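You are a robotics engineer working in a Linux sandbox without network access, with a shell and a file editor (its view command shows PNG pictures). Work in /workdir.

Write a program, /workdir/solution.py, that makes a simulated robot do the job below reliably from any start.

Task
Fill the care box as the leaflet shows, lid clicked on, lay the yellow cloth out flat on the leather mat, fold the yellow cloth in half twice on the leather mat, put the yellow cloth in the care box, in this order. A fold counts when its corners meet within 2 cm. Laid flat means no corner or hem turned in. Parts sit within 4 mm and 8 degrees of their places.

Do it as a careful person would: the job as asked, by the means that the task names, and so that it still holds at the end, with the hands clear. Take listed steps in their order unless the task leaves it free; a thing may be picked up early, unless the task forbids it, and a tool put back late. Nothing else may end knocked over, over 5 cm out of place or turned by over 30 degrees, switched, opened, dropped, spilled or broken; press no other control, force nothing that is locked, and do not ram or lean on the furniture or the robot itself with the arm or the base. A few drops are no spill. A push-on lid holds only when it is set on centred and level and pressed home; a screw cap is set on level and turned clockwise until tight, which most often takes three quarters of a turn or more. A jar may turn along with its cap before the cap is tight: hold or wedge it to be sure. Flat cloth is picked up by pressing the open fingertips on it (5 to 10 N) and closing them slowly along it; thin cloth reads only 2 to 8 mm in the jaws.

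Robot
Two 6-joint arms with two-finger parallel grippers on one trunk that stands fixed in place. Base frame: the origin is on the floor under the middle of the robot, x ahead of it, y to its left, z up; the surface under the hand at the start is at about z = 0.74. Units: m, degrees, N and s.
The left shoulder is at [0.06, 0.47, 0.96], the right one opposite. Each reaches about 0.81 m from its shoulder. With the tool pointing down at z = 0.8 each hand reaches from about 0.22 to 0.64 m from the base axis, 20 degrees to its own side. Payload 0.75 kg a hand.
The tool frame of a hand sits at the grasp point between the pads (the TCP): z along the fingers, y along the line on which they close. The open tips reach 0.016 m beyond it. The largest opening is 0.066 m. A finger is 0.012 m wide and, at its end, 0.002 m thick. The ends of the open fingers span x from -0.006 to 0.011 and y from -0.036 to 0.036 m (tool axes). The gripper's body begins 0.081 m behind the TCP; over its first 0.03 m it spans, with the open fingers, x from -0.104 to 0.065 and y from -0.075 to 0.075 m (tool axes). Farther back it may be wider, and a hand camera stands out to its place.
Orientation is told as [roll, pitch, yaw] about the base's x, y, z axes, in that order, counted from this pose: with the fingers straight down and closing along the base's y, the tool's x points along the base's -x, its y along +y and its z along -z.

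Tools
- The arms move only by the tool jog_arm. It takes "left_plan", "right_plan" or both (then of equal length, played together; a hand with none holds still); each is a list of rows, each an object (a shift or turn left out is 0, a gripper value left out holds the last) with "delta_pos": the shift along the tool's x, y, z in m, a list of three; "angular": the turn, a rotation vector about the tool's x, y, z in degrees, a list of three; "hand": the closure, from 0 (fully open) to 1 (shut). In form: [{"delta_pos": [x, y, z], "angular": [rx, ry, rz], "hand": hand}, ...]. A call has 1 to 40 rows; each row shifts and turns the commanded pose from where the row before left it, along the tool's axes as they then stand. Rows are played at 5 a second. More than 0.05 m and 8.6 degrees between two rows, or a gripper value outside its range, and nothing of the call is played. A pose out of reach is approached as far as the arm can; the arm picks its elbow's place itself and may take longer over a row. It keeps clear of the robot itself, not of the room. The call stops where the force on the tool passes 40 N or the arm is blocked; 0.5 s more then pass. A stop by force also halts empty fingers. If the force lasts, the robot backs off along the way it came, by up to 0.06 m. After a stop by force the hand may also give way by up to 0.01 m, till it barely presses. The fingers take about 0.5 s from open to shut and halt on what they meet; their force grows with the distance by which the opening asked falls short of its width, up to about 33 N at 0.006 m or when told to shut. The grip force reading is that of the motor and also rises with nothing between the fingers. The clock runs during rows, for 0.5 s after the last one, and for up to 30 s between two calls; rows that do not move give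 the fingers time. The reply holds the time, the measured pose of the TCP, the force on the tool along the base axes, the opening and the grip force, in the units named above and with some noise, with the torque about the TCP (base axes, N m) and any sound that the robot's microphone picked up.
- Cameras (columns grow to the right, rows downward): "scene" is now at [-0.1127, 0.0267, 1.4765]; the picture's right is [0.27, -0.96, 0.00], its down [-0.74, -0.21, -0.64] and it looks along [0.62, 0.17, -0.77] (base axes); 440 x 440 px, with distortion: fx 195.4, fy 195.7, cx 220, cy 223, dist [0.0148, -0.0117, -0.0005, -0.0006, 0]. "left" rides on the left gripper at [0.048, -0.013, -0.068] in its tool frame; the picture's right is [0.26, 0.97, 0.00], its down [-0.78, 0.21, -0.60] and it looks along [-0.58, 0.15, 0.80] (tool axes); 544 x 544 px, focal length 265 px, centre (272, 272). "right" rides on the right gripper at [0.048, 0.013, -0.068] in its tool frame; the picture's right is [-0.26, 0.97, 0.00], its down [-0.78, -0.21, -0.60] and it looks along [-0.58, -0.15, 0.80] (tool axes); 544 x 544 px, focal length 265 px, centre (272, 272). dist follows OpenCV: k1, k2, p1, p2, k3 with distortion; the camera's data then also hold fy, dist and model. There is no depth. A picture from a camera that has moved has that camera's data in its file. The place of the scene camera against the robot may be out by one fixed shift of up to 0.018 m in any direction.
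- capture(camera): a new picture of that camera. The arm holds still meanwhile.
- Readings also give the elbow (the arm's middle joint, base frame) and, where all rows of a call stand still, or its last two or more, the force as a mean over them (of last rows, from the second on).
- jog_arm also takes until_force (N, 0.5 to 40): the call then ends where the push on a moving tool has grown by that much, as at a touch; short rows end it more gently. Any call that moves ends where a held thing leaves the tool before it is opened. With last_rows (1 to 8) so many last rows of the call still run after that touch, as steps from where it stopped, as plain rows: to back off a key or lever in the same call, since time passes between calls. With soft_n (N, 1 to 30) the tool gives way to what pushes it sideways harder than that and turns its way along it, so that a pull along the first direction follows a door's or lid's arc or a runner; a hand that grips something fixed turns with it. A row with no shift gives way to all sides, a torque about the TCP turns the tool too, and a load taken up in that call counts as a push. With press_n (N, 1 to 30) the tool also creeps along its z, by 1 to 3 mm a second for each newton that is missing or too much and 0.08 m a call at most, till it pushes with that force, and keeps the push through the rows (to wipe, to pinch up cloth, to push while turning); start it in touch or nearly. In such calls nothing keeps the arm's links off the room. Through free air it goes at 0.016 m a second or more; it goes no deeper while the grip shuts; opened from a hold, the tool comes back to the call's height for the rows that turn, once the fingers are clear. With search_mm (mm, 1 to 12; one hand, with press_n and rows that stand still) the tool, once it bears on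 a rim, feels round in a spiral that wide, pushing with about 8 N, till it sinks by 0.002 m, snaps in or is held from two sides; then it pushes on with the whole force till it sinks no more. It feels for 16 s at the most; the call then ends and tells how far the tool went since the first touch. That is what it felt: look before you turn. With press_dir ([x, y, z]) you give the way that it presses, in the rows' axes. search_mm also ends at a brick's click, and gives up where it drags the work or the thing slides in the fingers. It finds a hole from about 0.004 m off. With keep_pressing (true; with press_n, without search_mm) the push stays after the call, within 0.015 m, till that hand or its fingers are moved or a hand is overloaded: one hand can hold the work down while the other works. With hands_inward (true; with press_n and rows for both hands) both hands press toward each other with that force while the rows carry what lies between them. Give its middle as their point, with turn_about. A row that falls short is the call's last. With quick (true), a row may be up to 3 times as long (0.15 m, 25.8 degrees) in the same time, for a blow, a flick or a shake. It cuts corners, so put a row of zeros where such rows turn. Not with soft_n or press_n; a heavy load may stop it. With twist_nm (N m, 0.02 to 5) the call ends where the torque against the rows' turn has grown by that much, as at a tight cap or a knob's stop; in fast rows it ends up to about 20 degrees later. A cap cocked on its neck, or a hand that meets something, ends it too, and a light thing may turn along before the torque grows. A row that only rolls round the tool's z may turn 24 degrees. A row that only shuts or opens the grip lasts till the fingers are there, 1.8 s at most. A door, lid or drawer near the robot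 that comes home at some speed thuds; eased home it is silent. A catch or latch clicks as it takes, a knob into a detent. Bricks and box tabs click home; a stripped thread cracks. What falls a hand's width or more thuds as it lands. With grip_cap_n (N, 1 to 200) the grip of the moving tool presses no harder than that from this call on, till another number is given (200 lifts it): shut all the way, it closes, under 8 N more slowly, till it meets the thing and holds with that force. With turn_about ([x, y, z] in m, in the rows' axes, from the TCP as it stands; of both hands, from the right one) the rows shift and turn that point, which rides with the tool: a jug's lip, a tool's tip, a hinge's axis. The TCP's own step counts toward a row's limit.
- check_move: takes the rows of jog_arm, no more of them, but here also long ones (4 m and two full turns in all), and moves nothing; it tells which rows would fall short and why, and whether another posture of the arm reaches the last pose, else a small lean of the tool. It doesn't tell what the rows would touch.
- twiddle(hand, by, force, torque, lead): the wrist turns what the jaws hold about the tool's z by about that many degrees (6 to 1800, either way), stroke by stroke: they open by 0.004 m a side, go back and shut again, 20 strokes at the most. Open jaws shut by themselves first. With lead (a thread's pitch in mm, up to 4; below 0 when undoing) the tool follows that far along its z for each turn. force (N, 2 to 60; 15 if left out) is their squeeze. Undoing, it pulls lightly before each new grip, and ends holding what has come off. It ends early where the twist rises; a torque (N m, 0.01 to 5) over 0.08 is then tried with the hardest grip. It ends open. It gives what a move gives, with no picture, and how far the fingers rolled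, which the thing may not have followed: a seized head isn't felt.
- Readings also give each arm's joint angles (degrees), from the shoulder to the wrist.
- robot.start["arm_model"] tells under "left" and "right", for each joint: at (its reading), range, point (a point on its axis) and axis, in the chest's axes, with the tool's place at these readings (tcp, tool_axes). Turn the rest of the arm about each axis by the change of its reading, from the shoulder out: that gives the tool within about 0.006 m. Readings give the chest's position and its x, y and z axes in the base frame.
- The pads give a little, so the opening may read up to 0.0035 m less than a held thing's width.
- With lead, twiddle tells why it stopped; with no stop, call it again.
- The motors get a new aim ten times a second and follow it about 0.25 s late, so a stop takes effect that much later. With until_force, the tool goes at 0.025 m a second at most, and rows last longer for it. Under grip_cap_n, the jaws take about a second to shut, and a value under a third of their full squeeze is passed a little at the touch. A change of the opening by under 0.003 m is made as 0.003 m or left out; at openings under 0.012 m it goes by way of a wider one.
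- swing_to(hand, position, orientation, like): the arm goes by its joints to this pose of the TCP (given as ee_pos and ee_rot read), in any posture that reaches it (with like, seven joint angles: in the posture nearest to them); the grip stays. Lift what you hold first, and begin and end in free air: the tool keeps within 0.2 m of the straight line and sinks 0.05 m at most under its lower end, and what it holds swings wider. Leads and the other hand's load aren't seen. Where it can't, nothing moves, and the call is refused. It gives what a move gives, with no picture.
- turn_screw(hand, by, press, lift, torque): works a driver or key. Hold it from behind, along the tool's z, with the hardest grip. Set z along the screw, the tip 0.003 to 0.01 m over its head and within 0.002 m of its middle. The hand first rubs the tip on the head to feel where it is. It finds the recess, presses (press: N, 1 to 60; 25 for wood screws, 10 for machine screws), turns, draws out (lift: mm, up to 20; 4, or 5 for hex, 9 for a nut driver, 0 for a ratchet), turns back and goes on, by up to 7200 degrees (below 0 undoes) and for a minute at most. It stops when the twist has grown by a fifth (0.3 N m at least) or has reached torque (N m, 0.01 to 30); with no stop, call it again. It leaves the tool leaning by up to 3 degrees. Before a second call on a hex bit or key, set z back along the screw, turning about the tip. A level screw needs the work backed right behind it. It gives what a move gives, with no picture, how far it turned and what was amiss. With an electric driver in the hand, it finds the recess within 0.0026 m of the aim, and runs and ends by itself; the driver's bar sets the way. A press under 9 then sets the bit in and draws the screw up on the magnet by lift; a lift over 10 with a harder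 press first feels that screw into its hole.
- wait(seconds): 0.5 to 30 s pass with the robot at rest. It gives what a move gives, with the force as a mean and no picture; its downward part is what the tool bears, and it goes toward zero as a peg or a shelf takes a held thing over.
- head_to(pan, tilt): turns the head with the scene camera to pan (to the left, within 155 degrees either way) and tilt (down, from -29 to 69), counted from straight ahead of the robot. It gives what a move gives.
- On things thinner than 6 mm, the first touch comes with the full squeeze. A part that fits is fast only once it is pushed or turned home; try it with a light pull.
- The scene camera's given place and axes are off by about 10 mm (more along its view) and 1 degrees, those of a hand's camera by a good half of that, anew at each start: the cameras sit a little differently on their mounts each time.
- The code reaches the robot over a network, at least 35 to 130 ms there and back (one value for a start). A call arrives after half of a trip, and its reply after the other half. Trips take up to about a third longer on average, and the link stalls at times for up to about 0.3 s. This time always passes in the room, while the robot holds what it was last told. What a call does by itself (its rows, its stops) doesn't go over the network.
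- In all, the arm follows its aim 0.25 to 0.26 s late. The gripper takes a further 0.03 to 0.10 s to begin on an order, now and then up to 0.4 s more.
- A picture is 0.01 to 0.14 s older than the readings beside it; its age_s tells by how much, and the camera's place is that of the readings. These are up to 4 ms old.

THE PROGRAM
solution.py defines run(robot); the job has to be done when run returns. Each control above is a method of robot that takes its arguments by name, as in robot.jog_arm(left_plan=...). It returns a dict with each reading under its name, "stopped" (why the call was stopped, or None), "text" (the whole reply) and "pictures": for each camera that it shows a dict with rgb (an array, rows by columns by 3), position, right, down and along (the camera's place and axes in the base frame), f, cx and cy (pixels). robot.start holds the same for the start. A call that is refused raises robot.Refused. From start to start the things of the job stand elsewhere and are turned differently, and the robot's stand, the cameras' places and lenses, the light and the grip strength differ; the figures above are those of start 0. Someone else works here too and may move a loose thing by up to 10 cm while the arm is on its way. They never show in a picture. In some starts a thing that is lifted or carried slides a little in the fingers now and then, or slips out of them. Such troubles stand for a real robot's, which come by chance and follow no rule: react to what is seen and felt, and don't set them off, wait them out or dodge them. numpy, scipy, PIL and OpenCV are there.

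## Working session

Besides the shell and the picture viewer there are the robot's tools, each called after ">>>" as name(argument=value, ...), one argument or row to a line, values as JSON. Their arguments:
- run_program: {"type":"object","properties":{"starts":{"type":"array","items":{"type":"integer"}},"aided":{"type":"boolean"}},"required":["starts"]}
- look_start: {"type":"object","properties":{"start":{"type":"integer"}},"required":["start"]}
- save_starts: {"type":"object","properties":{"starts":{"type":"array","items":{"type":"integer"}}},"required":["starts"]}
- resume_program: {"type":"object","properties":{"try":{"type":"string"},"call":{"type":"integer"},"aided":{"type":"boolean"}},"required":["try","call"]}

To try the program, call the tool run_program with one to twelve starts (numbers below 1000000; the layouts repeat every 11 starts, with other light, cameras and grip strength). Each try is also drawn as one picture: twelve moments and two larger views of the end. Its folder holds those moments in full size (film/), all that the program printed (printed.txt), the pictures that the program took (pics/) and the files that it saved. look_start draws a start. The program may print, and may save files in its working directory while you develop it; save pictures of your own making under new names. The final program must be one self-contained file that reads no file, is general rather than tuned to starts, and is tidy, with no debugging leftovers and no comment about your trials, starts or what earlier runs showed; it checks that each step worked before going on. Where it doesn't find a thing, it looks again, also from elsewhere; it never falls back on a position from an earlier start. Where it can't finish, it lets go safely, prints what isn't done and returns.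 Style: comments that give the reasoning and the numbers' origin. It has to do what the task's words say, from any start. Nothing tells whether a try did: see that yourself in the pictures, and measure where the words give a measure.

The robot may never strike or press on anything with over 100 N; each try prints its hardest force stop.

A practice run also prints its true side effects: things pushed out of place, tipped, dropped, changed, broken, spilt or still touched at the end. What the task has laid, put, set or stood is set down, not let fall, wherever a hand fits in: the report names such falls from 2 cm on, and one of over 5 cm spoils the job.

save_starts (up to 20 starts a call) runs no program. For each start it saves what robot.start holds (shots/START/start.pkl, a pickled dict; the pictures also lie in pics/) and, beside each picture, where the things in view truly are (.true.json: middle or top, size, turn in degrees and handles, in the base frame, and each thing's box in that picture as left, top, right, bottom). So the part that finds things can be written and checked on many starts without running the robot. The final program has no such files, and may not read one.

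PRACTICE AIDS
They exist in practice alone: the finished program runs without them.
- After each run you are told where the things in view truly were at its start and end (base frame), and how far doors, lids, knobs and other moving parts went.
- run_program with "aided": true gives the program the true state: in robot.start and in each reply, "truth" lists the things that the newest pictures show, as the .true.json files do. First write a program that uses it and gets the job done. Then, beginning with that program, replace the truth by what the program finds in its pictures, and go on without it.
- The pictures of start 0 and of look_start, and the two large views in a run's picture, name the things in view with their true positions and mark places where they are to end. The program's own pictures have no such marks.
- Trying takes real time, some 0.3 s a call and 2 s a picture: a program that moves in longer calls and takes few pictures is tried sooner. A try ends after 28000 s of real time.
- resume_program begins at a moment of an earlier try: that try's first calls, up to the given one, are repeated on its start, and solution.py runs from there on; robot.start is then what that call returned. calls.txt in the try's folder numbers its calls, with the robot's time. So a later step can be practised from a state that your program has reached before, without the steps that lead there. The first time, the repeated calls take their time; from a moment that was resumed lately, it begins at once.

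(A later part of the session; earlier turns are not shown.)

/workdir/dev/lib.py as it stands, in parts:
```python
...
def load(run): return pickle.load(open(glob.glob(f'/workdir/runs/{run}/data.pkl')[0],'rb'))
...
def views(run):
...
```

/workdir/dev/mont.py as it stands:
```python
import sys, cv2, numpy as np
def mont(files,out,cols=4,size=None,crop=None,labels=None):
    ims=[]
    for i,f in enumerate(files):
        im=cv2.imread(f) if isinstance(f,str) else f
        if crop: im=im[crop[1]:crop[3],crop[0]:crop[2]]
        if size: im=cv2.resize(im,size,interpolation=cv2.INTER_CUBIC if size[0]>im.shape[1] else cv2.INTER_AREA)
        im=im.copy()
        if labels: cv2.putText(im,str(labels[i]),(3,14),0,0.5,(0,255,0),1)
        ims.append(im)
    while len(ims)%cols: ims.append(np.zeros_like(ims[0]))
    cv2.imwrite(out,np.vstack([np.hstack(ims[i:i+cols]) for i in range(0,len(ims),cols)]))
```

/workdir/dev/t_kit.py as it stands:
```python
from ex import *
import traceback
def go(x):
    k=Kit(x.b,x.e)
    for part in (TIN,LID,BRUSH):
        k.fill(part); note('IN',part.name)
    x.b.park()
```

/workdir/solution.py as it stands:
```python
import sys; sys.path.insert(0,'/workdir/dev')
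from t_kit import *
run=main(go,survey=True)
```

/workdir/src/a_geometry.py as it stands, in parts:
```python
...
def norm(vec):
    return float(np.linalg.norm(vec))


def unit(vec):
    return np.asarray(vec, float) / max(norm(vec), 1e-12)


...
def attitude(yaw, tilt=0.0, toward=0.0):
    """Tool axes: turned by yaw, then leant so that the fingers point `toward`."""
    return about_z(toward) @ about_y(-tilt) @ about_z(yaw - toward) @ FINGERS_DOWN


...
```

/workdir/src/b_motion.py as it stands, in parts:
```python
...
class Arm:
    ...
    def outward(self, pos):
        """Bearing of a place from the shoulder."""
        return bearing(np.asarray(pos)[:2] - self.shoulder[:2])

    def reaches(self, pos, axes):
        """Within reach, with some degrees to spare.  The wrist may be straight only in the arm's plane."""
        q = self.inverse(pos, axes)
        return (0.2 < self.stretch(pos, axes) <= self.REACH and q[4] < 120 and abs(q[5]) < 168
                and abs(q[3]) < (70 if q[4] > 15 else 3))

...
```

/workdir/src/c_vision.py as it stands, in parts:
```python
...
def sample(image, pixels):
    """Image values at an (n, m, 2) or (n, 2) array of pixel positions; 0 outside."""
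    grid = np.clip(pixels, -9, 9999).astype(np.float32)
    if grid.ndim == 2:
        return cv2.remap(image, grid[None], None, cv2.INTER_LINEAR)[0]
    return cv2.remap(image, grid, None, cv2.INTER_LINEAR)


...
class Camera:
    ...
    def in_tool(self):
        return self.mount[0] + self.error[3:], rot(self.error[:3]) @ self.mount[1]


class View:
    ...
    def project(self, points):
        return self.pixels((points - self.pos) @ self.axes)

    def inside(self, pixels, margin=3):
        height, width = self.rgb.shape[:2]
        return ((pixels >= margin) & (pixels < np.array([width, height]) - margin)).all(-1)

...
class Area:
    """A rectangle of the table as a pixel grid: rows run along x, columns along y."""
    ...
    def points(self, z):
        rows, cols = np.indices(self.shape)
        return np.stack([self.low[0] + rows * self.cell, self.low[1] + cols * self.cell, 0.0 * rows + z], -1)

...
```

```bash
cd /workdir; cat src/h_kit.py
```

```text
# ----------------------------------------------------------------------------
# Filling the box
# ----------------------------------------------------------------------------
# The lowest spots of a leaning hand, in tool axes: its camera, its body's edge, its fingers' backs.
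HAND_SPOTS = np.array([[0.07, y, -0.055] for y in (-0.025, 0, 0.025)]
                      + [[0.065, y, -0.081] for y in steps(0.075, 0.03)]
                      + [[0.004, side * (0.036 + 0.4 * s), TIP - s] for side in (1, -1) for s in (0, 0.02, 0.04)])
HAND_BODY = np.array([[x, y, -0.081] for x in (-0.104, 0.065) for y in (-0.075, 0.075)])
BENCH_BEYOND_MAT = 0.475     # a higher bench stands left of the table, 0.49 from the mat's middle
CLUTTER_TOP = 0.057      # above the table: the heap of cloth and the candle arm


def grip_pose(part, place, axes):
    """The pose in which the fingers cross the part's middle, their lower corners clear of the table."""
    tilt = np.radians(attitude_parts(axes)[1])
    hold = min(part.hold, part.height - 0.001 - 0.005 * np.sin(tilt))
    return at_tips(place[:3] - hold * UP + unit(at_height(axes[:, 2], 0)) * hold / 2 * np.tan(tilt), axes)


class Clutter:
    """Where tall things stand, by a scene picture."""

    def __init__(self, view):
        self.view, self.area = view, TABLE_AREA
        tall = view.mask("dark") + view.mask("brush") + view.mask("cloth")
        self.tall = np.float32(view.flatten(tall, self.area, TABLE_Z + 0.02) > 0.5)
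        self.tall[:int(0.04 / self.area.cell)] = 0           # the dark floor before the table

    def lift_over(self, points, part, place):
        """How far the points have to rise to clear all but the part itself."""
        local = (points - place[:3]) @ about_z(place[3])
        own = np.hypot(np.maximum(abs(local[:, 0]) - (part.length or 0) / 2, 0), local[:, 1]) < part.width / 2 + 0.025
        under = (self.area.look_up(self.tall, points) > 0.3) & ~own
        return np.max(TABLE_Z + CLUTTER_TOP - points[under, 2], initial=0.0)


class Kit:
    """Clears the mat of the box, and puts the tin, its lid and the brush into it."""

    def __init__(self, body, eyes):
        self.body, self.eyes = body, eyes
        self.clutter = self.stand = None
        self.last_seen = {}

    # -- the box ---------------------------------------------------------------
    def place_box(self):
        """Slides the box to the mat's left side, recesses away from the robot, all in the left arm's reach."""
        body, eyes = self.body, self.eyes
        goal = np.array([0.45, eyes.mat[1] + MAT_SIZE[1] / 2 + BOX_SIZE[0] / 2 + 0.017, 0, -90])
        for _ in range(6):
            box = eyes.find_box()
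            gap = np.r_[goal[:2] - box[:2], 0, wrap(goal[3] - box[3])]
            if norm(gap[:2]) < 0.015 and abs(gap[3]) < 5:
                return
            way = self.box_drag(box, gap)
            body.travel("left", *raised(way[0], 0.035), opening=0.03)
            body.settle("left")
            if not body.lower("left", way[0], above=0.015) and 0.003 < body.shut("left", 200) < 0.009:
                body.move("left", *(raised(pose, 0.002) for pose in way[1:]), step=0.015)
                body.settle("left")
            body.back_off("left")
        raise Trouble("the box could not be moved off the mat")

    def box_drag(self, box, gap):
        """Poses of a hand that holds one of the tray's walls, for as much of the way as it reaches."""
        arm, bench = self.body.arms["left"], self.eyes.mat[1] + BENCH_BEYOND_MAT
        walls = [([side * 0.105, 0], 90) for side in (1, -1)] + [([0, -0.142], 0)]
        beyond = max(placed(box, BOX_EDGES[0])[:, 1].max() + 0.003 - bench, 0)
        for share in (1.0, 0.5, 0.25):
            ways = []
            for (wall, across), flip, bow in itertools.product(walls, (0, 180), (0, 0.04, 0.08)):
                way, left_most = [], []
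                for t in np.linspace(0, share, 13):
                    # It turns before it is quite there, and if need be on a bow away from the side bench.
                    now = box[:4] + gap * [t, t * t if gap[1] > 0 else t, 0, min(1.25 * t, 1)]
                    now[1] -= bow * np.sin(np.pi * t)
                    pos, axes = at_tips(placed(now, [*wall, -0.012]), attitude(now[3] + across + flip))
                    way.append((pos, axes))
                    left_most += [*(pos + HAND_BODY @ axes.T)[:, 1], placed(now, BOX_EDGES[0])[:, 1].max() - beyond]
                rolls = np.array([arm.inverse(*pose)[5] for pose in way])
                if all(arm.reaches(*pose) for pose in way) and abs(np.diff(rolls)).max() < 90 and max(left_most) < bench:
                    ways.append((abs(rolls).max() + 100 * (across == 0) + 2000 * bow, way))
            if ways:
                return min(ways, key=lambda way: way[0])[1]
        raise Trouble("the box is out of reach")

    # -- taking a part ---------------------------------------------------------
    def look_round(self):
        """Notes the clutter, and a free spot on the mat where both hands can reach."""
        view = self.eyes.overview()
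        self.clutter = Clutter(view)
        edge, z = self.eyes.mat[1] - MAT_SIZE[1] / 2, self.eyes.mat[2]
        spots = [np.array([x, edge + y, z]) for x, y in ((0.41, 0.055), (0.34, 0.09), (0.41, 0.12), (0.34, 0.16))]
        free = [sample(view.mask("mat"), view.project(np.r_[circle(spot, 0.04, z, 12)[0], circle(spot, 0.02, z, 6)[0]]))
                .mean() > 0.85 for spot in spots]
        self.stand = spots[np.argmax(free)]
        return view

    def stand_pose(self, hand, part, tilt):
        out = self.body.arms[hand].outward(self.stand)
        return grip_pose(part, self.stand + part.height * UP, attitude(out, tilt, out))

    def best_grip(self, part, place):
        """The left hand upright if it reaches.  Else a hand leans, about its closing line only."""
        options, arm = [], self.body.arms["left"]
        yaws = place[3] + np.array([0, 180]) if part.length else arm.outward(place) + steps(60, 20)
        for yaw in yaws:
            pose = grip_pose(part, place, attitude(yaw))
            if arm.reaches(*pose) and arm.reaches(*raised(pose, 0.05)):
                # A fallen brush is taken with its bristles to the hand's left, as stand_up() needs.
                wrong = part is FALLEN_BRUSH and yaw != place[3]
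                options.append((0.05 * abs(wrap(yaw - arm.outward(place))) + 30 * wrong - 60, "left", pose))
        for (hand, arm), off in itertools.product(self.body.arms.items(), range(-60, 61, 5)):
            toward = arm.outward(place) + off
            skew = abs(wrap(toward - place[3], 180)) if part.length else 0     # the fingers turn it as they shut
            for tilt in range(2, part.steepest + 1 if skew <= 50 else 0):
                pose = grip_pose(part, place, attitude(toward, tilt, toward))
                if arm.reaches(*pose) and arm.reaches(*self.stand_pose(hand, part, tilt)):
                    options.append((tilt + 0.1 * abs(off) + 0.35 * skew, hand, pose))
                    break
        if not options:
            raise Miss(f"the {part.name} is out of reach")
        return min(options, key=lambda o: o[0] + 1500 * self.clutter.lift_over(
            o[2][0] + HAND_SPOTS @ o[2][1].T, part, place))[1:]

    def hover(self, part, place):
        """Looks at the part from right above its grip.  Returns its form and place, the hand and its pose."""
        body, form, hand = self.body, part, None
        for _ in range(4):
            before, (hand, pose) = hand, self.best_grip(form, place)
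            if before not in (None, hand):
                body.park(before)
            body.travel(hand, *raised(pose, form.hold + 0.04), opening=MAX_OPEN)
            found = self.eyes.identify(part, self.eyes.shoot(hand), place)
            if found is None:
                break
            form, place = found
            new_hand, new_pose = self.best_grip(form, place)
            if new_hand == hand and norm(new_pose[0] - pose[0]) < 0.015 and norm(rot_vec(new_pose[1] @ pose[1].T)) < 0.4:
                return form, place, hand, new_pose
        body.park()
        return None

    def find(self, part):
        """Tries where the part was last seen, then the scene picture, then the hand cameras' wider views."""
        def places():
            if part.name in self.last_seen:
                yield self.last_seen.pop(part.name)
            yield from self.eyes.candidates(part, [self.look_round()], 2)
            yield from self.eyes.candidates(part, self.eyes.wide_views() + [self.look_round()], 4)
        for place in places():
            try:
                found = self.hover(part, place)
            except Miss:
                continue
            if found:
                return found
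        raise Miss(f"the {part.name} was not found within reach")

    def holds(self, hand, part):
        # The pads give, so the opening reads up to 0.0035 less than the width.
        return -0.0035 < self.body.width(hand) - part.width < 0.001 and self.body.state[hand + "_finger_force"] > 8

    def take(self, hand, part, pose):
        body = self.body
        body.move(hand, raised(pose, part.hold + 0.012), step=0.02)
        body.settle(hand)
        if body.lower(hand, pose):
            raise Miss(f"the fingers came down on the {part.name}")
        body.settle(hand, within=0.001, tries=2)
        body.shut(hand, 20 if part is LID else 200)
        if not self.holds(hand, part):
            raise Miss(f"the {part.name} was not gripped")

    def carry(self, hand, part, *way, step=0.025):
        if self.body.move(hand, *way, step=step) or not self.holds(hand, part):
            raise Miss(f"the {part.name} slipped")

    def set_down(self, hand, part, pose, yaw):
        body = self.body
        self.carry(hand, part, raised(pose, 0.005), step=0.015)
        body.settle(hand, within=0.002)
        body.move(hand, raised(pose, -0.001))
        body.back_off(hand)
        self.last_seen[part.name] = np.array([*(self.stand + part.height * UP), yaw, 0, 0])
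        if hand == "right":
            body.park(hand)

    def bring_near(self, hand, part, place):
        """Carries a part to the free spot, no higher than the things on the way ask for."""
        start = self.body.aim[hand]
        goal = self.stand_pose(hand, part, attitude_parts(start[1])[1])
        arm, routes = self.body.arms[hand], []
        rim = circle((0, 0), max(part.width, part.length or 0) / 2 + 0.005, 0, 12)[0]
        for bow in (0, 0.04, -0.04, 0.08):
            middle = (start[0] + goal[0]) / 2
            out = arm.outward(middle)           # from here on the hand leans in the arm's plane
            middle = middle + bow * heading(out), attitude(out, attitude_parts(start[1])[1], out)
            poses = self.body.line(hand, start, middle, 0.02) + self.body.line(hand, middle, goal, 0.02)
            spots = [np.r_[pos + HAND_SPOTS @ axes.T, at_height(pos, TABLE_Z) + rim] for pos, axes in poses]
            lift = max(self.clutter.lift_over(np.concatenate(spots), part, place), 0.011,
                       max(self.eyes.ground(pos) for pos, _ in poses) - TABLE_Z + 0.009)
            if bow == 0 or arm.reaches(*middle):
                routes.append((lift + 0.05 * abs(bow), [raised(pose, lift) for pose in (start, middle, goal)]))
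        self.carry(hand, part, *min(routes, key=lambda route: route[0])[1])
        self.set_down(hand, part, goal, attitude_parts(goal[1])[0])

    def stand_up(self, place, pose):
        """Rights a fallen brush: each hand rolls 45 degrees, and the right one takes its back from the left."""
        body, yaw = self.body, attitude_parts(pose[1])[0]
        if abs(wrap(yaw - place[3])) > 90:      # the wrist cannot turn to it yet
            self.take("left", FALLEN_BRUSH, pose)
            return self.bring_near("left", FALLEN_BRUSH, place)
        self.take("left", FALLEN_BRUSH, (pose[0] + 0.025 * heading(yaw), pose[1]))
        top, rolled = self.stand + 0.05 * UP, attitude(0, 45, -90)
        lying = rolled @ FINGERS_DOWN           # the fallen brush's axes, as held
        held = at_tips(top + lying @ [0.025, 0, -FALLEN_BRUSH.hold], rolled)
        self.carry("left", FALLEN_BRUSH, raised(body.aim["left"], 0.03), raised(held, 0.01), held)
        body.settle("left")
        back = top + lying @ [-0.025, -FALLEN_BRUSH.width / 2, -FALLEN_BRUSH.height / 2]
        standing, leant = attitude(0, 45, 90) @ FINGERS_DOWN, attitude(0, 25, 0)
        meet = at_tips(back + standing @ [0, 0, -BRUSH.hold], standing @ leant)
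        away = meet[0] + 0.05 * standing[:, 2], meet[1]
        body.travel("right", *away, opening=0.05)
        body.settle("right")
        body.move("right", meet, step=0.012)
        body.settle("right")
        body.shut("right", 200)
        if not self.holds("right", BRUSH):
            body.set_opening(["right"], 0.05)
            body.move("right", away, step=0.015)
            body.park("right")
            self.set_down("left", FALLEN_BRUSH, grip_pose(FALLEN_BRUSH, self.stand + [0.025, 0, 0.024], attitude(0)), 0)
            raise Miss("the brush was not handed over")
        body.set_opening(["left"], 0.055)
        body.shift("left", 0.06 * lying[:, 2], step=0.015)
        body.park("left")
        out = body.arms["right"].outward(self.stand)
        goal = grip_pose(BRUSH, self.stand + BRUSH.height * UP - 0.025 * heading(out), attitude(out, 25, out))
        self.carry("right", BRUSH, raised(goal, 0.02))
        return self.set_down("right", BRUSH, goal, out)

    def fetch(self, part):
        """Ends with the part upright in the left hand."""
        for _ in range(5):
            form, place, hand, pose = self.find(part)
            upright = attitude_parts(pose[1])[1] < 1
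            if upright and form is FALLEN_BRUSH:
                self.stand_up(place, pose)
                continue
            if upright and part.length:         # a little off its middle, both ends are in the picture
                pose = pose[0] + 0.006 * pose[1][:, 0], pose[1]
            self.take(hand, form, pose)
            if upright:
                return
            self.bring_near(hand, form, place)
        raise Miss(f"the {part.name} could not be brought within reach")

    # -- putting a part in -----------------------------------------------------
    def seat(self, part):
        """Where the middle of the part's top belongs.  The lid's top is 0.002 thick."""
        height = TIN.height + 0.002 if part is LID else part.height
        return placed(self.eyes.box, [*(SLOT if part.length else POCKET), height - BOX_HEIGHT + BOX_FLOOR + 0.001])

    def line_up(self, part, yaw):
        """Sees the held part and the box in one picture.  Returns the pose that seats it, or None."""
        body, eyes = self.body, self.eyes
        view = eyes.shoot("left")
        box = eyes.fit_box(view, eyes.box)
        held, share = part.measure_held(view, [0.002 if part.length else -0.004, 0, part.hold - TIP, 0, 0, 0])
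        note("   held", (1000 * held[:3]).round(1), held[3:].round(), round(share, 2), box is None or ((box - eyes.box)[:4] * [1e3, 1e3, 1e3, 1]).round(1))
        if share < 0.45 or abs(held[5]) > 12 or (box is None and not part.length):
            return None
        if not part.length:                     # the brush hides its slot, but has room to spare in it
            eyes.box = box
        axes = attitude(yaw) @ FINGERS_DOWN @ frame(held)[1].T @ FINGERS_DOWN
        pose = self.seat(part) - axes @ FINGERS_DOWN @ held[:3], axes
        return pose if pose[0][2] - TIP > box[2] + 0.0005 else None       # slid up so far, the fingers would bear

    def lower_in(self, part, seated, depth):
        """Lowers a part that is lined up.  Returns whether it went down.

        The tin and the lid have under a millimetre of play.  Tipped, they dip one
        edge past the rim while still 0.004 off; drawn against the rim they centre
        themselves, and are then set level.
        """
        body, side = self.body, unit(at_height(seated[1][:, 1], 0))      # `side` points to the bench
        low_edge = self.seat(part) + (depth - part.height) * UP - part.width / 2 * side
        start = raised(seated, depth)

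        def tipped(angle, aside, sunk):
            turn = rot(np.radians(angle) * np.cross(side, UP))
            return low_edge + turn @ (start[0] - low_edge) + aside * side - sunk * UP, turn @ start[1]

        angle, aside = (0, 0) if part.length else (7, 0.004 if part is TIN else -0.004)
        body.move("left", tipped(angle, aside, -0.003), step=0.004)
        body.settle("left", within=0.001)
        body.move("left", tipped(angle, aside, 0.005), tipped(angle, -0.7 * aside, 0.005),
                  tipped(angle / 2, -0.5 * aside, 0.006), tipped(0, -0.4 * aside, 0.007), tipped(0, 0, 0.009), step=0.002)
        note("   hook", ((body.pose("left")[0] - body.aim["left"][0]) * 1000).round(1))
        if body.pose("left")[0][2] > start[0][2] - 0.004:
            return False
        body.move("left", raised(seated, -0.003), step=0.003)
        note("   down", ((body.pose("left")[0] - seated[0]) * 1000).round(1))
        return body.pose("left")[0][2] < seated[0][2] + 0.0045

    def put_in(self, part):
        body, eyes = self.body, self.eyes
        self.fetch(part)
        start, depth = body.aim["left"], 0.009 if part is LID else BOX_HEIGHT - BOX_FLOOR
        yaw = eyes.box[3] + (0 if part.length else 90)
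        pose = grip_pose(part, self.seat(part), attitude(yaw))
        over = raised(pose, depth + 0.02)
        beside = np.array([over[0][0] - 0.05, eyes.box[1] - BOX_SIZE[0] / 2 - 0.08, over[0][2]]), over[1]
        if start[0][1] < beside[0][1]:          # low over the free mat, where a slip does no harm
            self.carry("left", part, raised(start, 0.011), (at_height(beside[0], start[0][2] + 0.011), over[1]), beside)
        else:
            self.carry("left", part, (at_height(start[0], max(start[0][2], over[0][2])), start[1]))
        body.settle("left", within=0.004)       # the load may hold it down, and it has to clear the box
        self.carry("left", part, over, raised(pose, depth + 0.009))
        for _ in range(3):
            body.settle("left", within=0.002, tries=2)
            pose = self.line_up(part, yaw)
            if pose is None or not self.holds("left", part):
                break
            if self.lower_in(part, pose, depth):
                body.back_off("left")
                return
            self.carry("left", part, raised(pose, depth + 0.009), step=0.008)
        if self.holds("left", part):            # it sits askew in the fingers, or the box is not where it was
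            goal = self.stand_pose("left", part, 0)
            self.carry("left", part, raised(body.aim["left"], 0.025))
            self.carry("left", part, (at_height(goal[0], body.aim["left"][0][2]), goal[1]))
            self.set_down("left", part, goal, attitude_parts(goal[1])[0])
        raise Miss(f"the {part.name} did not go in")

    def is_in(self, part):
        """Looks down on the part's place, from two sides if need be."""
        body, eyes = self.body, self.eyes
        for yaw in (-45, 0):
            if yaw == 0:
                eyes.find_box()
            body.travel("left", *at_tips(self.seat(part) + 0.06 * UP, attitude(eyes.box[3] + 90 + yaw)), opening=MAX_OPEN)
            view = eyes.shoot("left")
            box = eyes.fit_box(view, eyes.box, least=30)
            if box is not None:
                eyes.box = box
                seat = self.seat(part)
                place, share = part.measure(view, seat, 0.01, (box[3],))
                note("   check", part.name, (1000 * (place[:3] - seat)).round(1), place[3:].round(1), round(share, 2), round(part.looks_right(view, place), 2))
                if share * part.looks_right(view, place) > 0.45 and norm(place[:3] - seat) < 0.0045:
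                    return True
        return False

    def press_lid(self):
        """Presses the lid's middle with the shut fingertips."""
        body = self.body
        pose = at_tips(self.seat(LID) - 0.002 * heading(0), attitude(0))     # the hand gives way outwards
        body.travel("left", *raised(pose, 0.025), opening=0.0)
        body.lower("left", raised(pose, 0.004), above=0.006)
        for force in (15, 28):
            if "snap" not in body.heard:
                body.press("left", force, [{}] * 8)
        body.shift("left", 0.06 * UP, step=0.02)
        body.back_off("left")

    def fill(self, part):
        """Puts one part in and checks it; whatever goes wrong, it is looked for and taken afresh."""
        for _ in range(6):
            try:
                self.place_box()
                self.look_round()
                self.body.heard = ""
                self.put_in(part)
                if part is LID and "snap" not in self.body.heard:
                    self.press_lid()
                if self.is_in(part) and (part is not LID or "snap" in self.body.heard):
                    return
                if "snap" in self.body.heard and part is LID:
                    break                       # taking the lid again would pull the tin out with it
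                self.last_seen[part.name] = np.array([*self.seat(part), self.eyes.box[3], 0, 0])
            except Miss as miss:
                print(f"{miss}; trying again")
                self.body.back_off(*HANDS)
        raise Trouble(f"the {part.name} is not in its place")
```

View /workdir/start0/pics/000_scene.png

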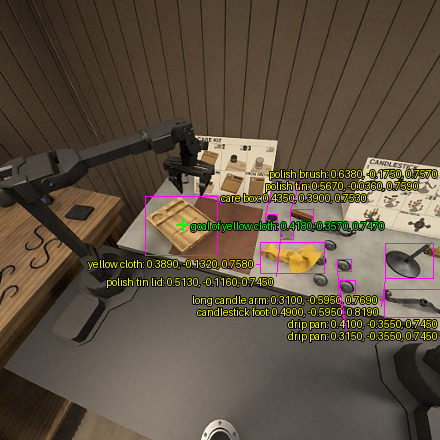

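```bash
cd /workdir; ls runs/056_start9; cat runs/056_start9/notes.txt | tail -5; tail -3 runs/056_start9/calls.txt; cat dev/pv.py; cat src/d_things.py | head -50; python3 -c "
import json
d=json.load(open('shots/0/pics/000_scene.true.json'))
for o in (d if isinstance(d,list) else d['things']):
    if 'cloth' in o['name'] or 'box' in o['name']: print(o)
"
```

```text
calls.txt
data.pkl
film
film.png
notes.txt
pics
printed.txt
solution.py
303    held [ 2.8  0.1 -2.2] [ 1. -0.  1.] 0.8 [ 0.3  0.6  0.4 -0. ]
309    hook [0.2 0.9 2. ]
310    down [1.1 1.  1.4]
316    check brush [0.9 0.2 0.4] [270.4   0.7   3.5] 0.93 1.0
316 IN brush
315 390.4 s jog_arm
316 390.5 s capture
317 393.1 s jog_arm
import sys,pickle; sys.path.insert(0,'/workdir/dev')
from mont import *
import glob
def show(run,idx=None,cols=5,size=360,cam=None,out='/workdir/dev/m.png',crop=True):
    d=pickle.load(open(glob.glob(f'/workdir/runs/{run}*')[0]+'/data.pkl','rb')); P=list(enumerate(d['pics']))
    if idx is not None: P=[P[i] for i in idx if -len(P)<=i<len(P)]
    if cam: P=[(i,p) for i,p in P if p['cam'] in cam]
    ims=[]
    for i,p in P:
        im=p['rgb'][...,::-1]
        if p['cam']=='scene' and crop:
            from ortho import proj,camof
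            u,v=proj(np.array([0.42,0.1,0.85]),*camof(p),p).astype(int); w=int(p['f']*0.55); im=im[max(v-w,0):v+w,max(u-w,0):u+w]
        ims.append(im)
    mont(ims,out,cols=cols,size=(size,size),labels=[f"{i} {p['cam'][0]} {p['tag']}" for i,p in P])
if __name__=='__main__':
    a=sys.argv
    show(a[1],eval(a[2]) if len(a)>2 else None,int(a[3]) if len(a)>3 else 5,int(a[4]) if len(a)>4 else 320,a[5] if len(a)>5 else None)
# ----------------------------------------------------------------------------
# The things of the job.  Sizes were measured in close pictures.
# ----------------------------------------------------------------------------
TABLE_Z = 0.74                                 # as told; refined by the survey
MAT_SIZE, MAT_THICK = np.array([0.39, 0.365]), 0.002
BOX_SIZE, BOX_HEIGHT, BOX_FLOOR = np.array([0.216, 0.29]), 0.022, 0.004
POCKET, POCKET_RADIUS = np.array([-0.0657, 0.105]), 0.0268       # in the box's own axes
SLOT, SLOT_SIZE = np.array([0.0435, 0.105]), np.array([0.1076, 0.0256])
TRAY, TRAY_SIZE = np.array([0.0, -0.037]), np.array([0.204, 0.204])

MAT_EDGES = rectangle((0, 0), MAT_SIZE, 0.0, 0.012)
BOX_EDGES = rectangle((0, 0), BOX_SIZE, 0.0, 0.01)
RECESS_EDGES = [np.concatenate(part) for part in zip(
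    circle(POCKET, POCKET_RADIUS, 0.0, 32), rectangle(SLOT, SLOT_SIZE, 0.0, 0.008),
    rectangle(TRAY, TRAY_SIZE, 0.0, 0.014))]


def frame(values):
    """Place and axes from x, y, z, yaw and, if given, a small lean about x and y."""
    lean = rot(np.radians([values[4], values[5], 0])) if len(values) > 4 else np.eye(3)
    return np.array(values[:3]), lean @ about_z(values[3])


def placed(values, points):
    pos, axes = frame(values)
    points = np.asarray(points, float)
    if points.shape[-1] == 2:
        points = np.concatenate([points, 0 * points[..., :1]], -1)
    return pos + points @ axes.T


class Edges:
    """Edge points of a thing, in its own axes, and where a picture shows them."""

    def __init__(self, *parts):
        self.points, self.pixels, self.normals = (np.concatenate(p) for p in zip(*parts))

    def misses(self, view, values):
        return ((view.project(placed(values, self.points)) - self.pixels) * self.normals).sum(1)


def trace(view, values, edges, reach, inner, outer, keep=None, least=1e-6, **step):
    """Finds level edges of a thing near where `values` puts them."""
    points, outward = placed(values, edges[0]), edges[1] @ frame(values)[1].T
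    at, normals, seen = view.across(points, np.cross(UP, outward), outward)
    pixels, strength = view.edge_search(at, normals, reach, inner, outer, **step)
    seen &= strength > least
    if keep:                                    # by the side of the edge that the camera is on
        seen &= keep * ((view.pos - points) * outward).sum(1) > 0.002
    return edges[0][seen], pixels[seen], normals[seen]
{'name': 'care box', 'centre': [0.435, 0.39, 0.753], 'size': [0.216, 0.29, 0.022], 'yaw': -28.0, 'tilt': 1, 'foot_top_z': [0.74, 0.766], 'box': [145, 196, 217, 255]}
{'name': 'yellow cloth', 'centre': [0.389, -0.132, 0.758], 'corners': [[0.358, -0.022, 0.741], [0.422, -0.271, 0.763], [0.49, -0.228, 0.741], [0.369, -0.014, 0.765]], 'top_z': 0.792, 'own_corners': [[0.358, -0.022, 0.741], [0.364, -0.124, 0.741], [0.49, -0.228, 0.741], [0.319, -0.151, 0.741]], 'lies_open': 0.24, 'box': [260, 242, 324, 273]}
{'name': 'care box', 'top': [0.418, 0.357, 0.747], 'size': [0.2, 0.2], 'yaw': -28.0}
```

>>> resume_program(
  try="056_start9",
  call=5,
)

```text
start 9: the program ran to its end; ended at 553 s after 386 calls; force stops 1, the hardest at 40 N; side effects: none; picture: runs/057_start9/film.png
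truly, at the start (base frame, m): care box middle [0.414, 0.419, 0.753], turned 177.0 degrees; polish tin middle [0.59, -0.036, 0.759], turned -91.0 degrees; polish brush middle [0.645, -0.203, 0.757], turned -90.0 degrees; polish tin lid middle [0.522, -0.143, 0.745], turned 49.0 degrees; yellow cloth middle [0.389, -0.132, 0.758], its own corners [[0.358, -0.022, 0.741], [0.364, -0.124, 0.741], [0.49, -0.229, 0.741], [0.319, -0.151, 0.741]], 24% lying open; leather mat top [0.455, 0.195, 0.742], turned -90.0 degrees; care box top [0.416, 0.456, 0.746], turned 177.0 degrees; long candle arm middle [0.31, -0.595, 0.769], turned -90.0 degrees; candlestick foot middle [0.49, -0.595, 0.819], turned -90.0 degrees; care kit leaflet middle [0.771, 0.144, 0.873], turned -89.0 degrees; drip pan middle [0.41, -0.355, 0.745], turned -90.0 degrees; drip pan middle [0.315, -0.355, 0.745], turned -90.0 degrees
truly, at the end (base frame, m): care box middle [0.447, 0.509, 0.751], turned -90.0 degrees; polish tin middle [0.41, 0.068, 0.761], turned -76.0 degrees; polish brush middle [0.645, -0.203, 0.757], turned -90.0 degrees; polish tin lid middle [0.522, -0.143, 0.745], turned 49.0 degrees; yellow cloth middle [0.389, -0.132, 0.758], its own corners [[0.358, -0.022, 0.741], [0.364, -0.124, 0.741], [0.49, -0.229, 0.741], [0.319, -0.151, 0.741]], 24% lying open; leather mat top [0.455, 0.195, 0.742], turned -90.0 degrees; care box top [0.41, 0.509, 0.745], turned -90.0 degrees; drip pan middle [0.315, -0.355, 0.745], turned -90.0 degrees; drip pan middle [0.41, -0.26, 0.745], turned -90.0 degrees; drip pan middle [0.41, -0.355, 0.745], turned -90.0 degrees; drip pan middle [0.315, -0.26, 0.745], turned -90.0 degrees; long candle arm middle [0.31, -0.595, 0.769], turned -90.0 degrees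; care kit leaflet middle [0.771, 0.144, 0.873], turned -89.0 degrees; drip pan middle [0.5, -0.307, 0.745], turned -90.0 degrees; candlestick foot middle [0.49, -0.595, 0.819], turned -90.0 degrees; short candle arm middle [0.585, -0.32, 0.767], turned -90.0 degrees
Trouble('the tin is not in its place')
```

```bash
cd /workdir; cat > dev/t_z.py <<'E'
import sys; sys.path.insert(0,'/workdir/dev')
from lib import *
for s in (7,8,9,1):
    d=load(f'056_start{s}'); pickle.dump(d['cal'],open(f'/workdir/dev/cal/{s}.pkl','wb')); print(s,d['cal']['box'],d['cal']['mat'])
ims=[];lab=[]
for r,i in (('019',1),('019',3),('020',1),('021',5),('025',5),('040',4),('044',3),('051',5)):
    d=load(r+'_start0'); p=d['pics'][i]; ims.append(p['rgb'][...,::-1]); lab.append(f"{r} {i} {p['cam']}")
mont(ims,'/workdir/dev/m.png',cols=4,size=(480,480),labels=lab)
E
python3 dev/t_z.py
```

```text
7 [  0.452   0.505   0.758 270.298  -0.126  -0.152] [ 0.464  0.197  0.741 -0.054]
8 [  0.453   0.561   0.761 270.294  -0.12   -0.231] [0.454 0.251 0.743 0.399]
9 [  0.452   0.505   0.763 270.236  -0.144   0.377] [0.459 0.195 0.742 0.072]
1 [  0.452   0.512   0.762 270.495   0.016   0.071] [0.454 0.202 0.741 1.17 ]
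```

View /workdir/dev/m.png

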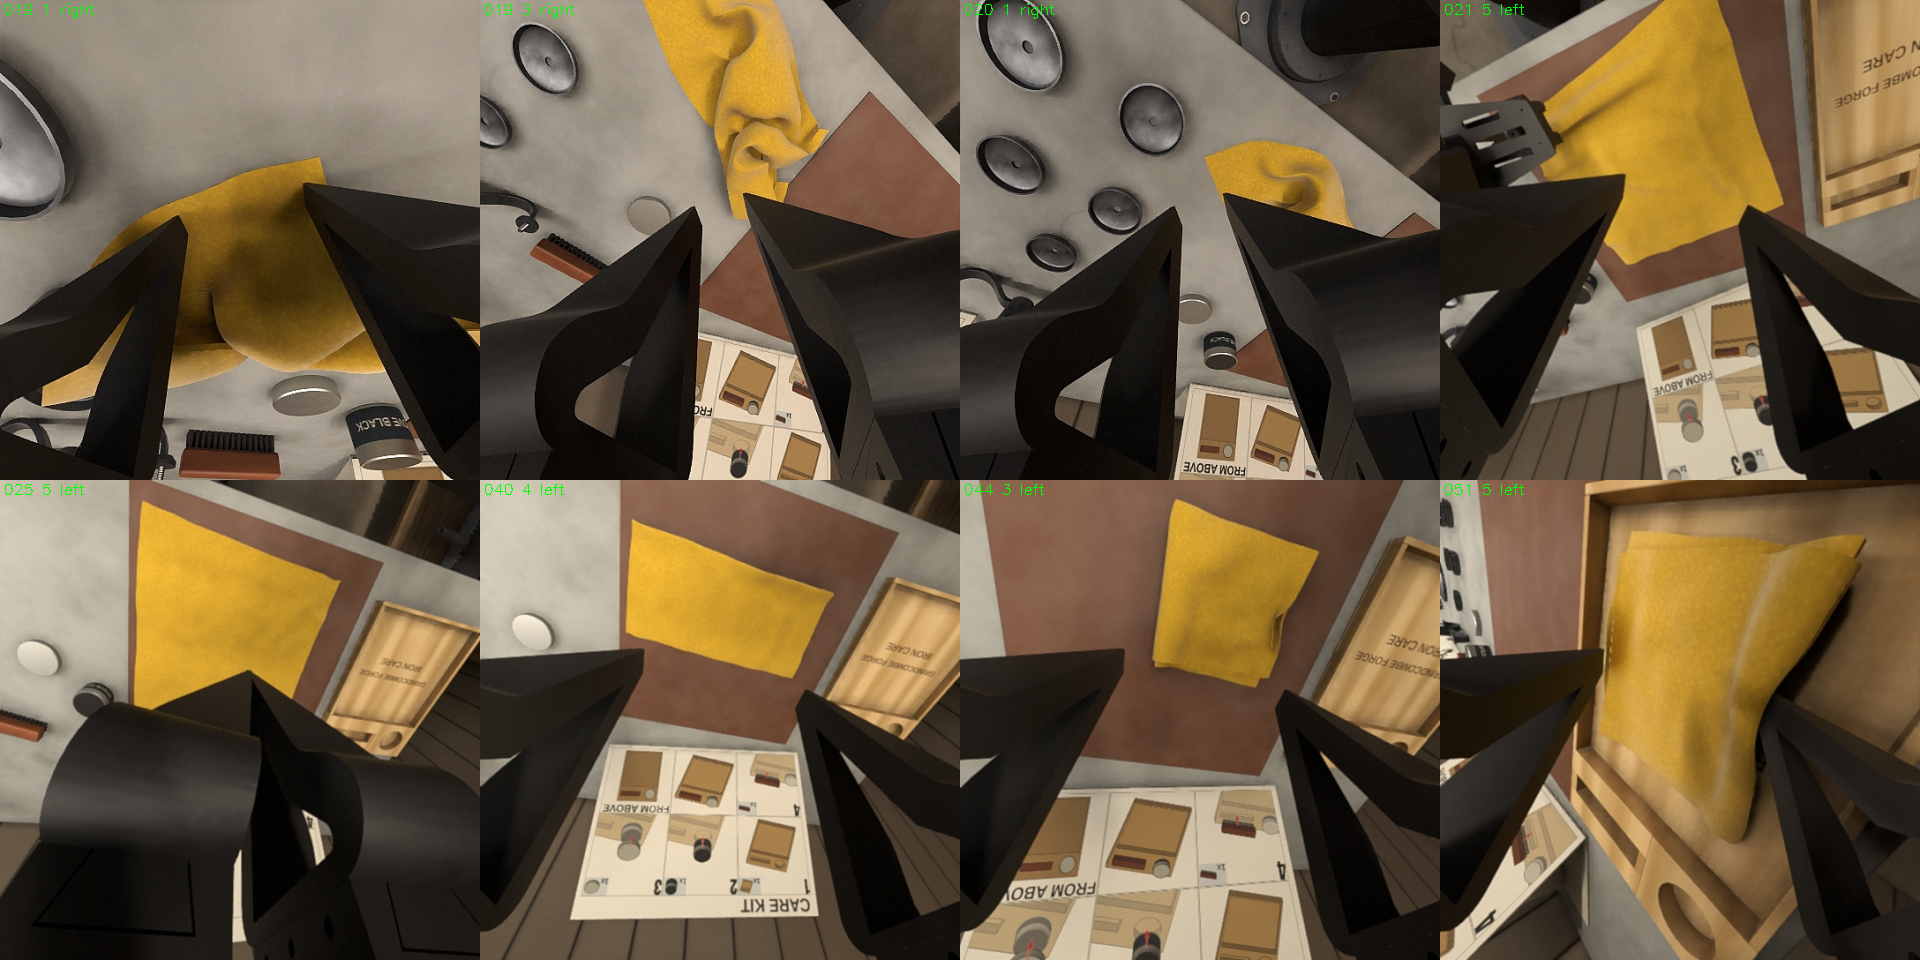

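```bash
cd /workdir; for r in 019 020 021 025 040 044 051; do echo "== $r"; grep -v '^import\|^from\|^run=' runs/${r}_start0/solution.py | cut -c1-330; done; grep -h JOB runs/0{40,44,51}_start0/printed.txt
```

```text
== 019
def go(x):
    b,e=x.b,x.e; h='right'
    for k in(dict(),dict(sweep=2,n=9),dict(roll=-1)):
        C=x.cloth('start')
        ok=pinch(x,h,C[3][:2]+0.034*heading(-72)[:2]+0.012*heading(22)[:2],18,w=0.05,cap=True,press=7,**k)
        if ok: break
        release(x,[h])
    else: return
    b.move(h,x.P(h,[0.335,-0.17,0.77],18),x.P(h,[0.33,-0.07,0.77],0),x.P(h,[0.33,0.0,0.755],0),x.P(h,[0.325,0.02,0.745],0),step=0.02)
    release(x,[h],0.05); x.r.tag='top'; v=e.look('right',[0.4,-0.08,0.74],0.3); b.park(); C=x.cloth('D moved')
    print(np.array([tipdir(x,v,c) for c in C]).round().tolist())
== 020
def go(x):
    b,e=x.b,x.e
    C=x.cloth('start')
    kc=getcorner(x,'right',C[2]); b.park(); kd=getcorner(x,'left',C[3])
    near=lambda k,o:int(np.argmax([a@(o.tip-k.tip) for a in k.hems]))
    ok=hempinch(x,'left',kd,near(kd,kc),w=0.044,press=7,cap=True)
    ok2=hempinch(x,'right',kc,int(np.argmin([a[0] for a in kc.hems])),w=0.044,press=7,cap=True)
    x.cloth('C')
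    if not(ok and ok2): return
    up={h:(b.aim[h][0]+0.05*UP,b.aim[h][1]) for h in HANDS}
    b.move_both(up,two(x,0.34,1.0,-0.05,0.18),two(x,0.38,1.12,0.05,0.18),step=0.025); x.cloth('hang')
    b.move_both(two(x,0.52,1.08,0.18,0.19),step=0.025); x.cloth('far'); print(b.width('left'),b.width('right'))
== 021
def go(x):
    b,e=x.b,x.e
    b.move_both(two(x,0.56,1.0,0.18,0.19),step=0.02); x.cloth('touch')
    b.move_both(two(x,0.47,0.91,0.18,0.19),step=0.02); x.cloth('half')
    b.move_both(two(x,0.36,0.8,0.18,0.19),two(x,0.30,0.765,0.18,0.19),step=0.02); b.settle(*HANDS,within=0.003);x.cloth('low')
    b.move_both(two(x,0.285,0.75,0.18,0.19),step=0.01); b.settle(*HANDS,within=0.002); x.cap('left'); x.cap('right')
    release(x,HANDS,0.05); x.r.tag='top'; e.look('left',[0.43,0.18,0.74],0.36); b.park(); x.cloth('laid')
== 025
def go(x):
    b,e=x.b,x.e; C=x.cloth('start')
    G=np.array([[.575,.335,.743],[.575,.035,.743],[.275,.035,.743],[.275,.335,.743]]); c=G.mean(0)
    for i,h in((3,'left'),(0,'left'),(1,'left'),(2,'right')):
        k=mk(C,i); p0=k.tip+0.028*k.inward; p1=G[i]+0.024*unit(c-G[i])
        slide(x,h,p0,p1); b.park(h); C=x.cloth('slid')
    top(x,'top'); b.park(); C=x.cloth('flat')
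== 040
def go(x):
    J=nextjob(); b,e=x.b,x.e; C=quiet(x)
    L,Rr=(C[0]+C[3])/2,(C[1]+C[2])/2; u=unit(at_height(L-Rr,0)); yaw=bearing(u); v=np.cross(UP,u); inn=J.get('inn',0.02); w=J.get('w',0.05); g=J.get('g',200)
    ok=[pinch(x,'left',L-inn*u,yaw-180,w=w,press=7,zt=0.743,gcap=g),pinch(x,'right',Rr+(inn-0.003)*u+0.003*v,yaw,w=w,press=7,zt=0.743,least=J.get('least',24),gcap=g)]
    D=quiet(x); print('intake',((D-C)@v*1000).round())
    if not all(ok): return
    laydown(x,HANDS,v,45,end=0.016,back=0.05,th0=20)
    letgo(x,HANDS); b.set_opening(HANDS,0.066); top(x,'top',c=(0.45,0.17)); b.park(); C=x.cloth('fold'); gaps(C,[(0,3),(1,2)])
== 044
def go(x):
    J=nextjob(); b,e=x.b,x.e; C=quiet(x); h='left'
    L,Rr=(C[0]+C[3])/2,(C[1]+C[2])/2; u=unit(at_height(L-Rr,0)); v=np.cross(UP,u)
    p=Rr+J.get('a',0.07)*v; d=u
    if not edgegrip(x,h,p,d,w=J.get('w',0.044),cap=False): return
    D=x.cloth('pinched'); R0=b.pose(h)[1]; L=(D[0]+D[3])/2
    d1=-u; R1=rot(np.radians(45)*np.cross(UP,-d1))@R0
    p1=at_height(L+J.get('a',0.07)*v+J['s']*d1,0.757); way=carry(x,h,p1,R1,J.get('H',0.08))
    b.move(h,*way,step=0.015); x.cloth('end'); print('tip',b.fingertips(h),p1)
    letgo(x,[h],0.03); b.set_opening([h],0.066); top(x,'top',c=(0.45,0.22),dist=0.3); b.park(); C=x.cloth('fold'); gaps(C,[(0,3),(1,2),(0,1)])
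== 051
def go(x):
    J=nextjob(); b,e=x.b,x.e; C=quiet(x); h='left'
    tray=np.array([0.415,0.504,0.745])+x.e.mat[:3]-[0.455,0.195,0.742]
    spin(x,h,[0.416,0.243,0],[0.416,0.19,0],-125,180,press=J['p'])
    v=top(x,'top',c=(0.42,0.2),dist=0.3); C=x.cloth('turned'); gaps(C,[(0,3),(1,2),(0,1),(2,3)])
    ys=np.arange(0.36,0.1,-0.001); m=sample(v.mask('cloth'),v.project(np.stack([0*ys+0.416,ys,0*ys+0.748],1)))
    p=np.array([0.416,ys[np.argmax(m>0.5)],0]); print(p)
    scoop(x,h,p,[0,-1,0],lean=45,w=0.035,run=0.028,before=0.008,cap=False)
    P=lambda p,R:(np.array(p)-TIP*R[:,2],R); xx=tray[0]; ty=tray[1]; A=attitude
    way=[[P([xx,p[1]+0.02,0.785],A(0,45,-90)),P([xx,ty-0.05,0.785],A(0,45,-90))],[P([xx,ty+0.02,0.78],A(0,45,-90)),P([xx,ty+0.062,0.762],A(0,40,-90))]]
    for w in way: b.move(h,*w,step=0.015); x.cloth('way')
    letgo(x,[h],0.025); b.set_opening([h],0.066); top(x,'top',c=tray,dist=0.3); b.park(); C=x.cloth('in'); gaps(C,[(0,3),(1,2),(0,1),(2,3)])
JOB inn=0.007,w=0.044,g=5
JOB s=0.028
JOB p=3
```

```bash
cd /workdir; cat > dev/t_z.py <<'E'
import sys; sys.path.insert(0,'/workdir/dev')
from lib import *
d,V=views('056_start9'); v=[V(i) for i in range(2,6) if d['pics'][i]['cam']=='left'][0]
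arm=v.camera.arm; cp,ca=v.camera.in_tool(); hid=v.camera.fingers
A=Area((0.255,0.01),(0.61,0.37),0.015); P=A.points(0.742).reshape(-1,3)
out=[]
for yaw in range(-180,181,15):
  for tilt in range(-20,50,8):
    for dist in (0.36,0.42,0.48):
      for dx in (-0.04,0,0.04):
        tg=np.array([0.43+dx,0.19,0.742]); sight=unit([-0.27,0.07,0.96])
        axes=attitude(yaw,tilt,arm.outward(tg)); pos=tg-axes@(dist*sight+cp)
        if not arm.reaches(pos,axes): continue
        v.pos,v.axes=pos+axes@cp,axes@ca; px=v.project(P); ok=v.inside(px,8)&(sample(hid,px)<0.1)
        r=P-v.pos; ob=np.degrees(np.arccos(-r[:,2]/np.linalg.norm(r,axis=1)))
        out.append((round(ok.mean(),3),-round(ob.max()),yaw,tilt,dist,dx,pos.round(2).tolist()))
for o in sorted(out,reverse=True)[:14]: print(o)
print([o for o in out if o[2]==0 and o[3]==-4 and o[4]==0.42])
E
python3 dev/t_z.py
```

```text
(np.float64(1.0), -48, -105, 12, 0.48, -0.04, [0.33, 0.33, 1.12])
(np.float64(1.0), -53, -15, 20, 0.48, 0, [0.24, 0.27, 1.09])
(np.float64(1.0), -53, -105, 20, 0.48, -0.04, [0.29, 0.36, 1.1])
(np.float64(1.0), -54, 75, 44, 0.48, 0, [0.19, 0.28, 1.06])
(np.float64(1.0), -54, -15, 20, 0.48, -0.04, [0.2, 0.28, 1.1])
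(np.float64(1.0), -58, 0, 28, 0.48, -0.04, [0.17, 0.29, 1.07])
(np.float64(1.0), -58, -15, 28, 0.48, 0, [0.2, 0.3, 1.06])
(np.float64(1.0), -58, -105, 28, 0.48, -0.04, [0.25, 0.39, 1.07])
(np.float64(1.0), -59, -15, 28, 0.48, -0.04, [0.17, 0.31, 1.06])
(np.float64(1.0), -61, -45, 28, 0.48, -0.04, [0.18, 0.35, 1.06])
(np.float64(1.0), -63, 0, 36, 0.48, -0.04, [0.14, 0.32, 1.04])
(np.float64(1.0), -63, -15, 36, 0.48, 0, [0.17, 0.33, 1.03])
(np.float64(1.0), -63, -105, 36, 0.48, -0.04, [0.22, 0.42, 1.03])
(np.float64(1.0), -64, -15, 36, 0.48, -0.04, [0.14, 0.34, 1.03])
[(np.float64(0.933), -44, 0, -4, 0.42, -0.04, [0.34, 0.16, 1.09]), (np.float64(0.917), -41, 0, -4, 0.42, 0, [0.38, 0.16, 1.09])]
```

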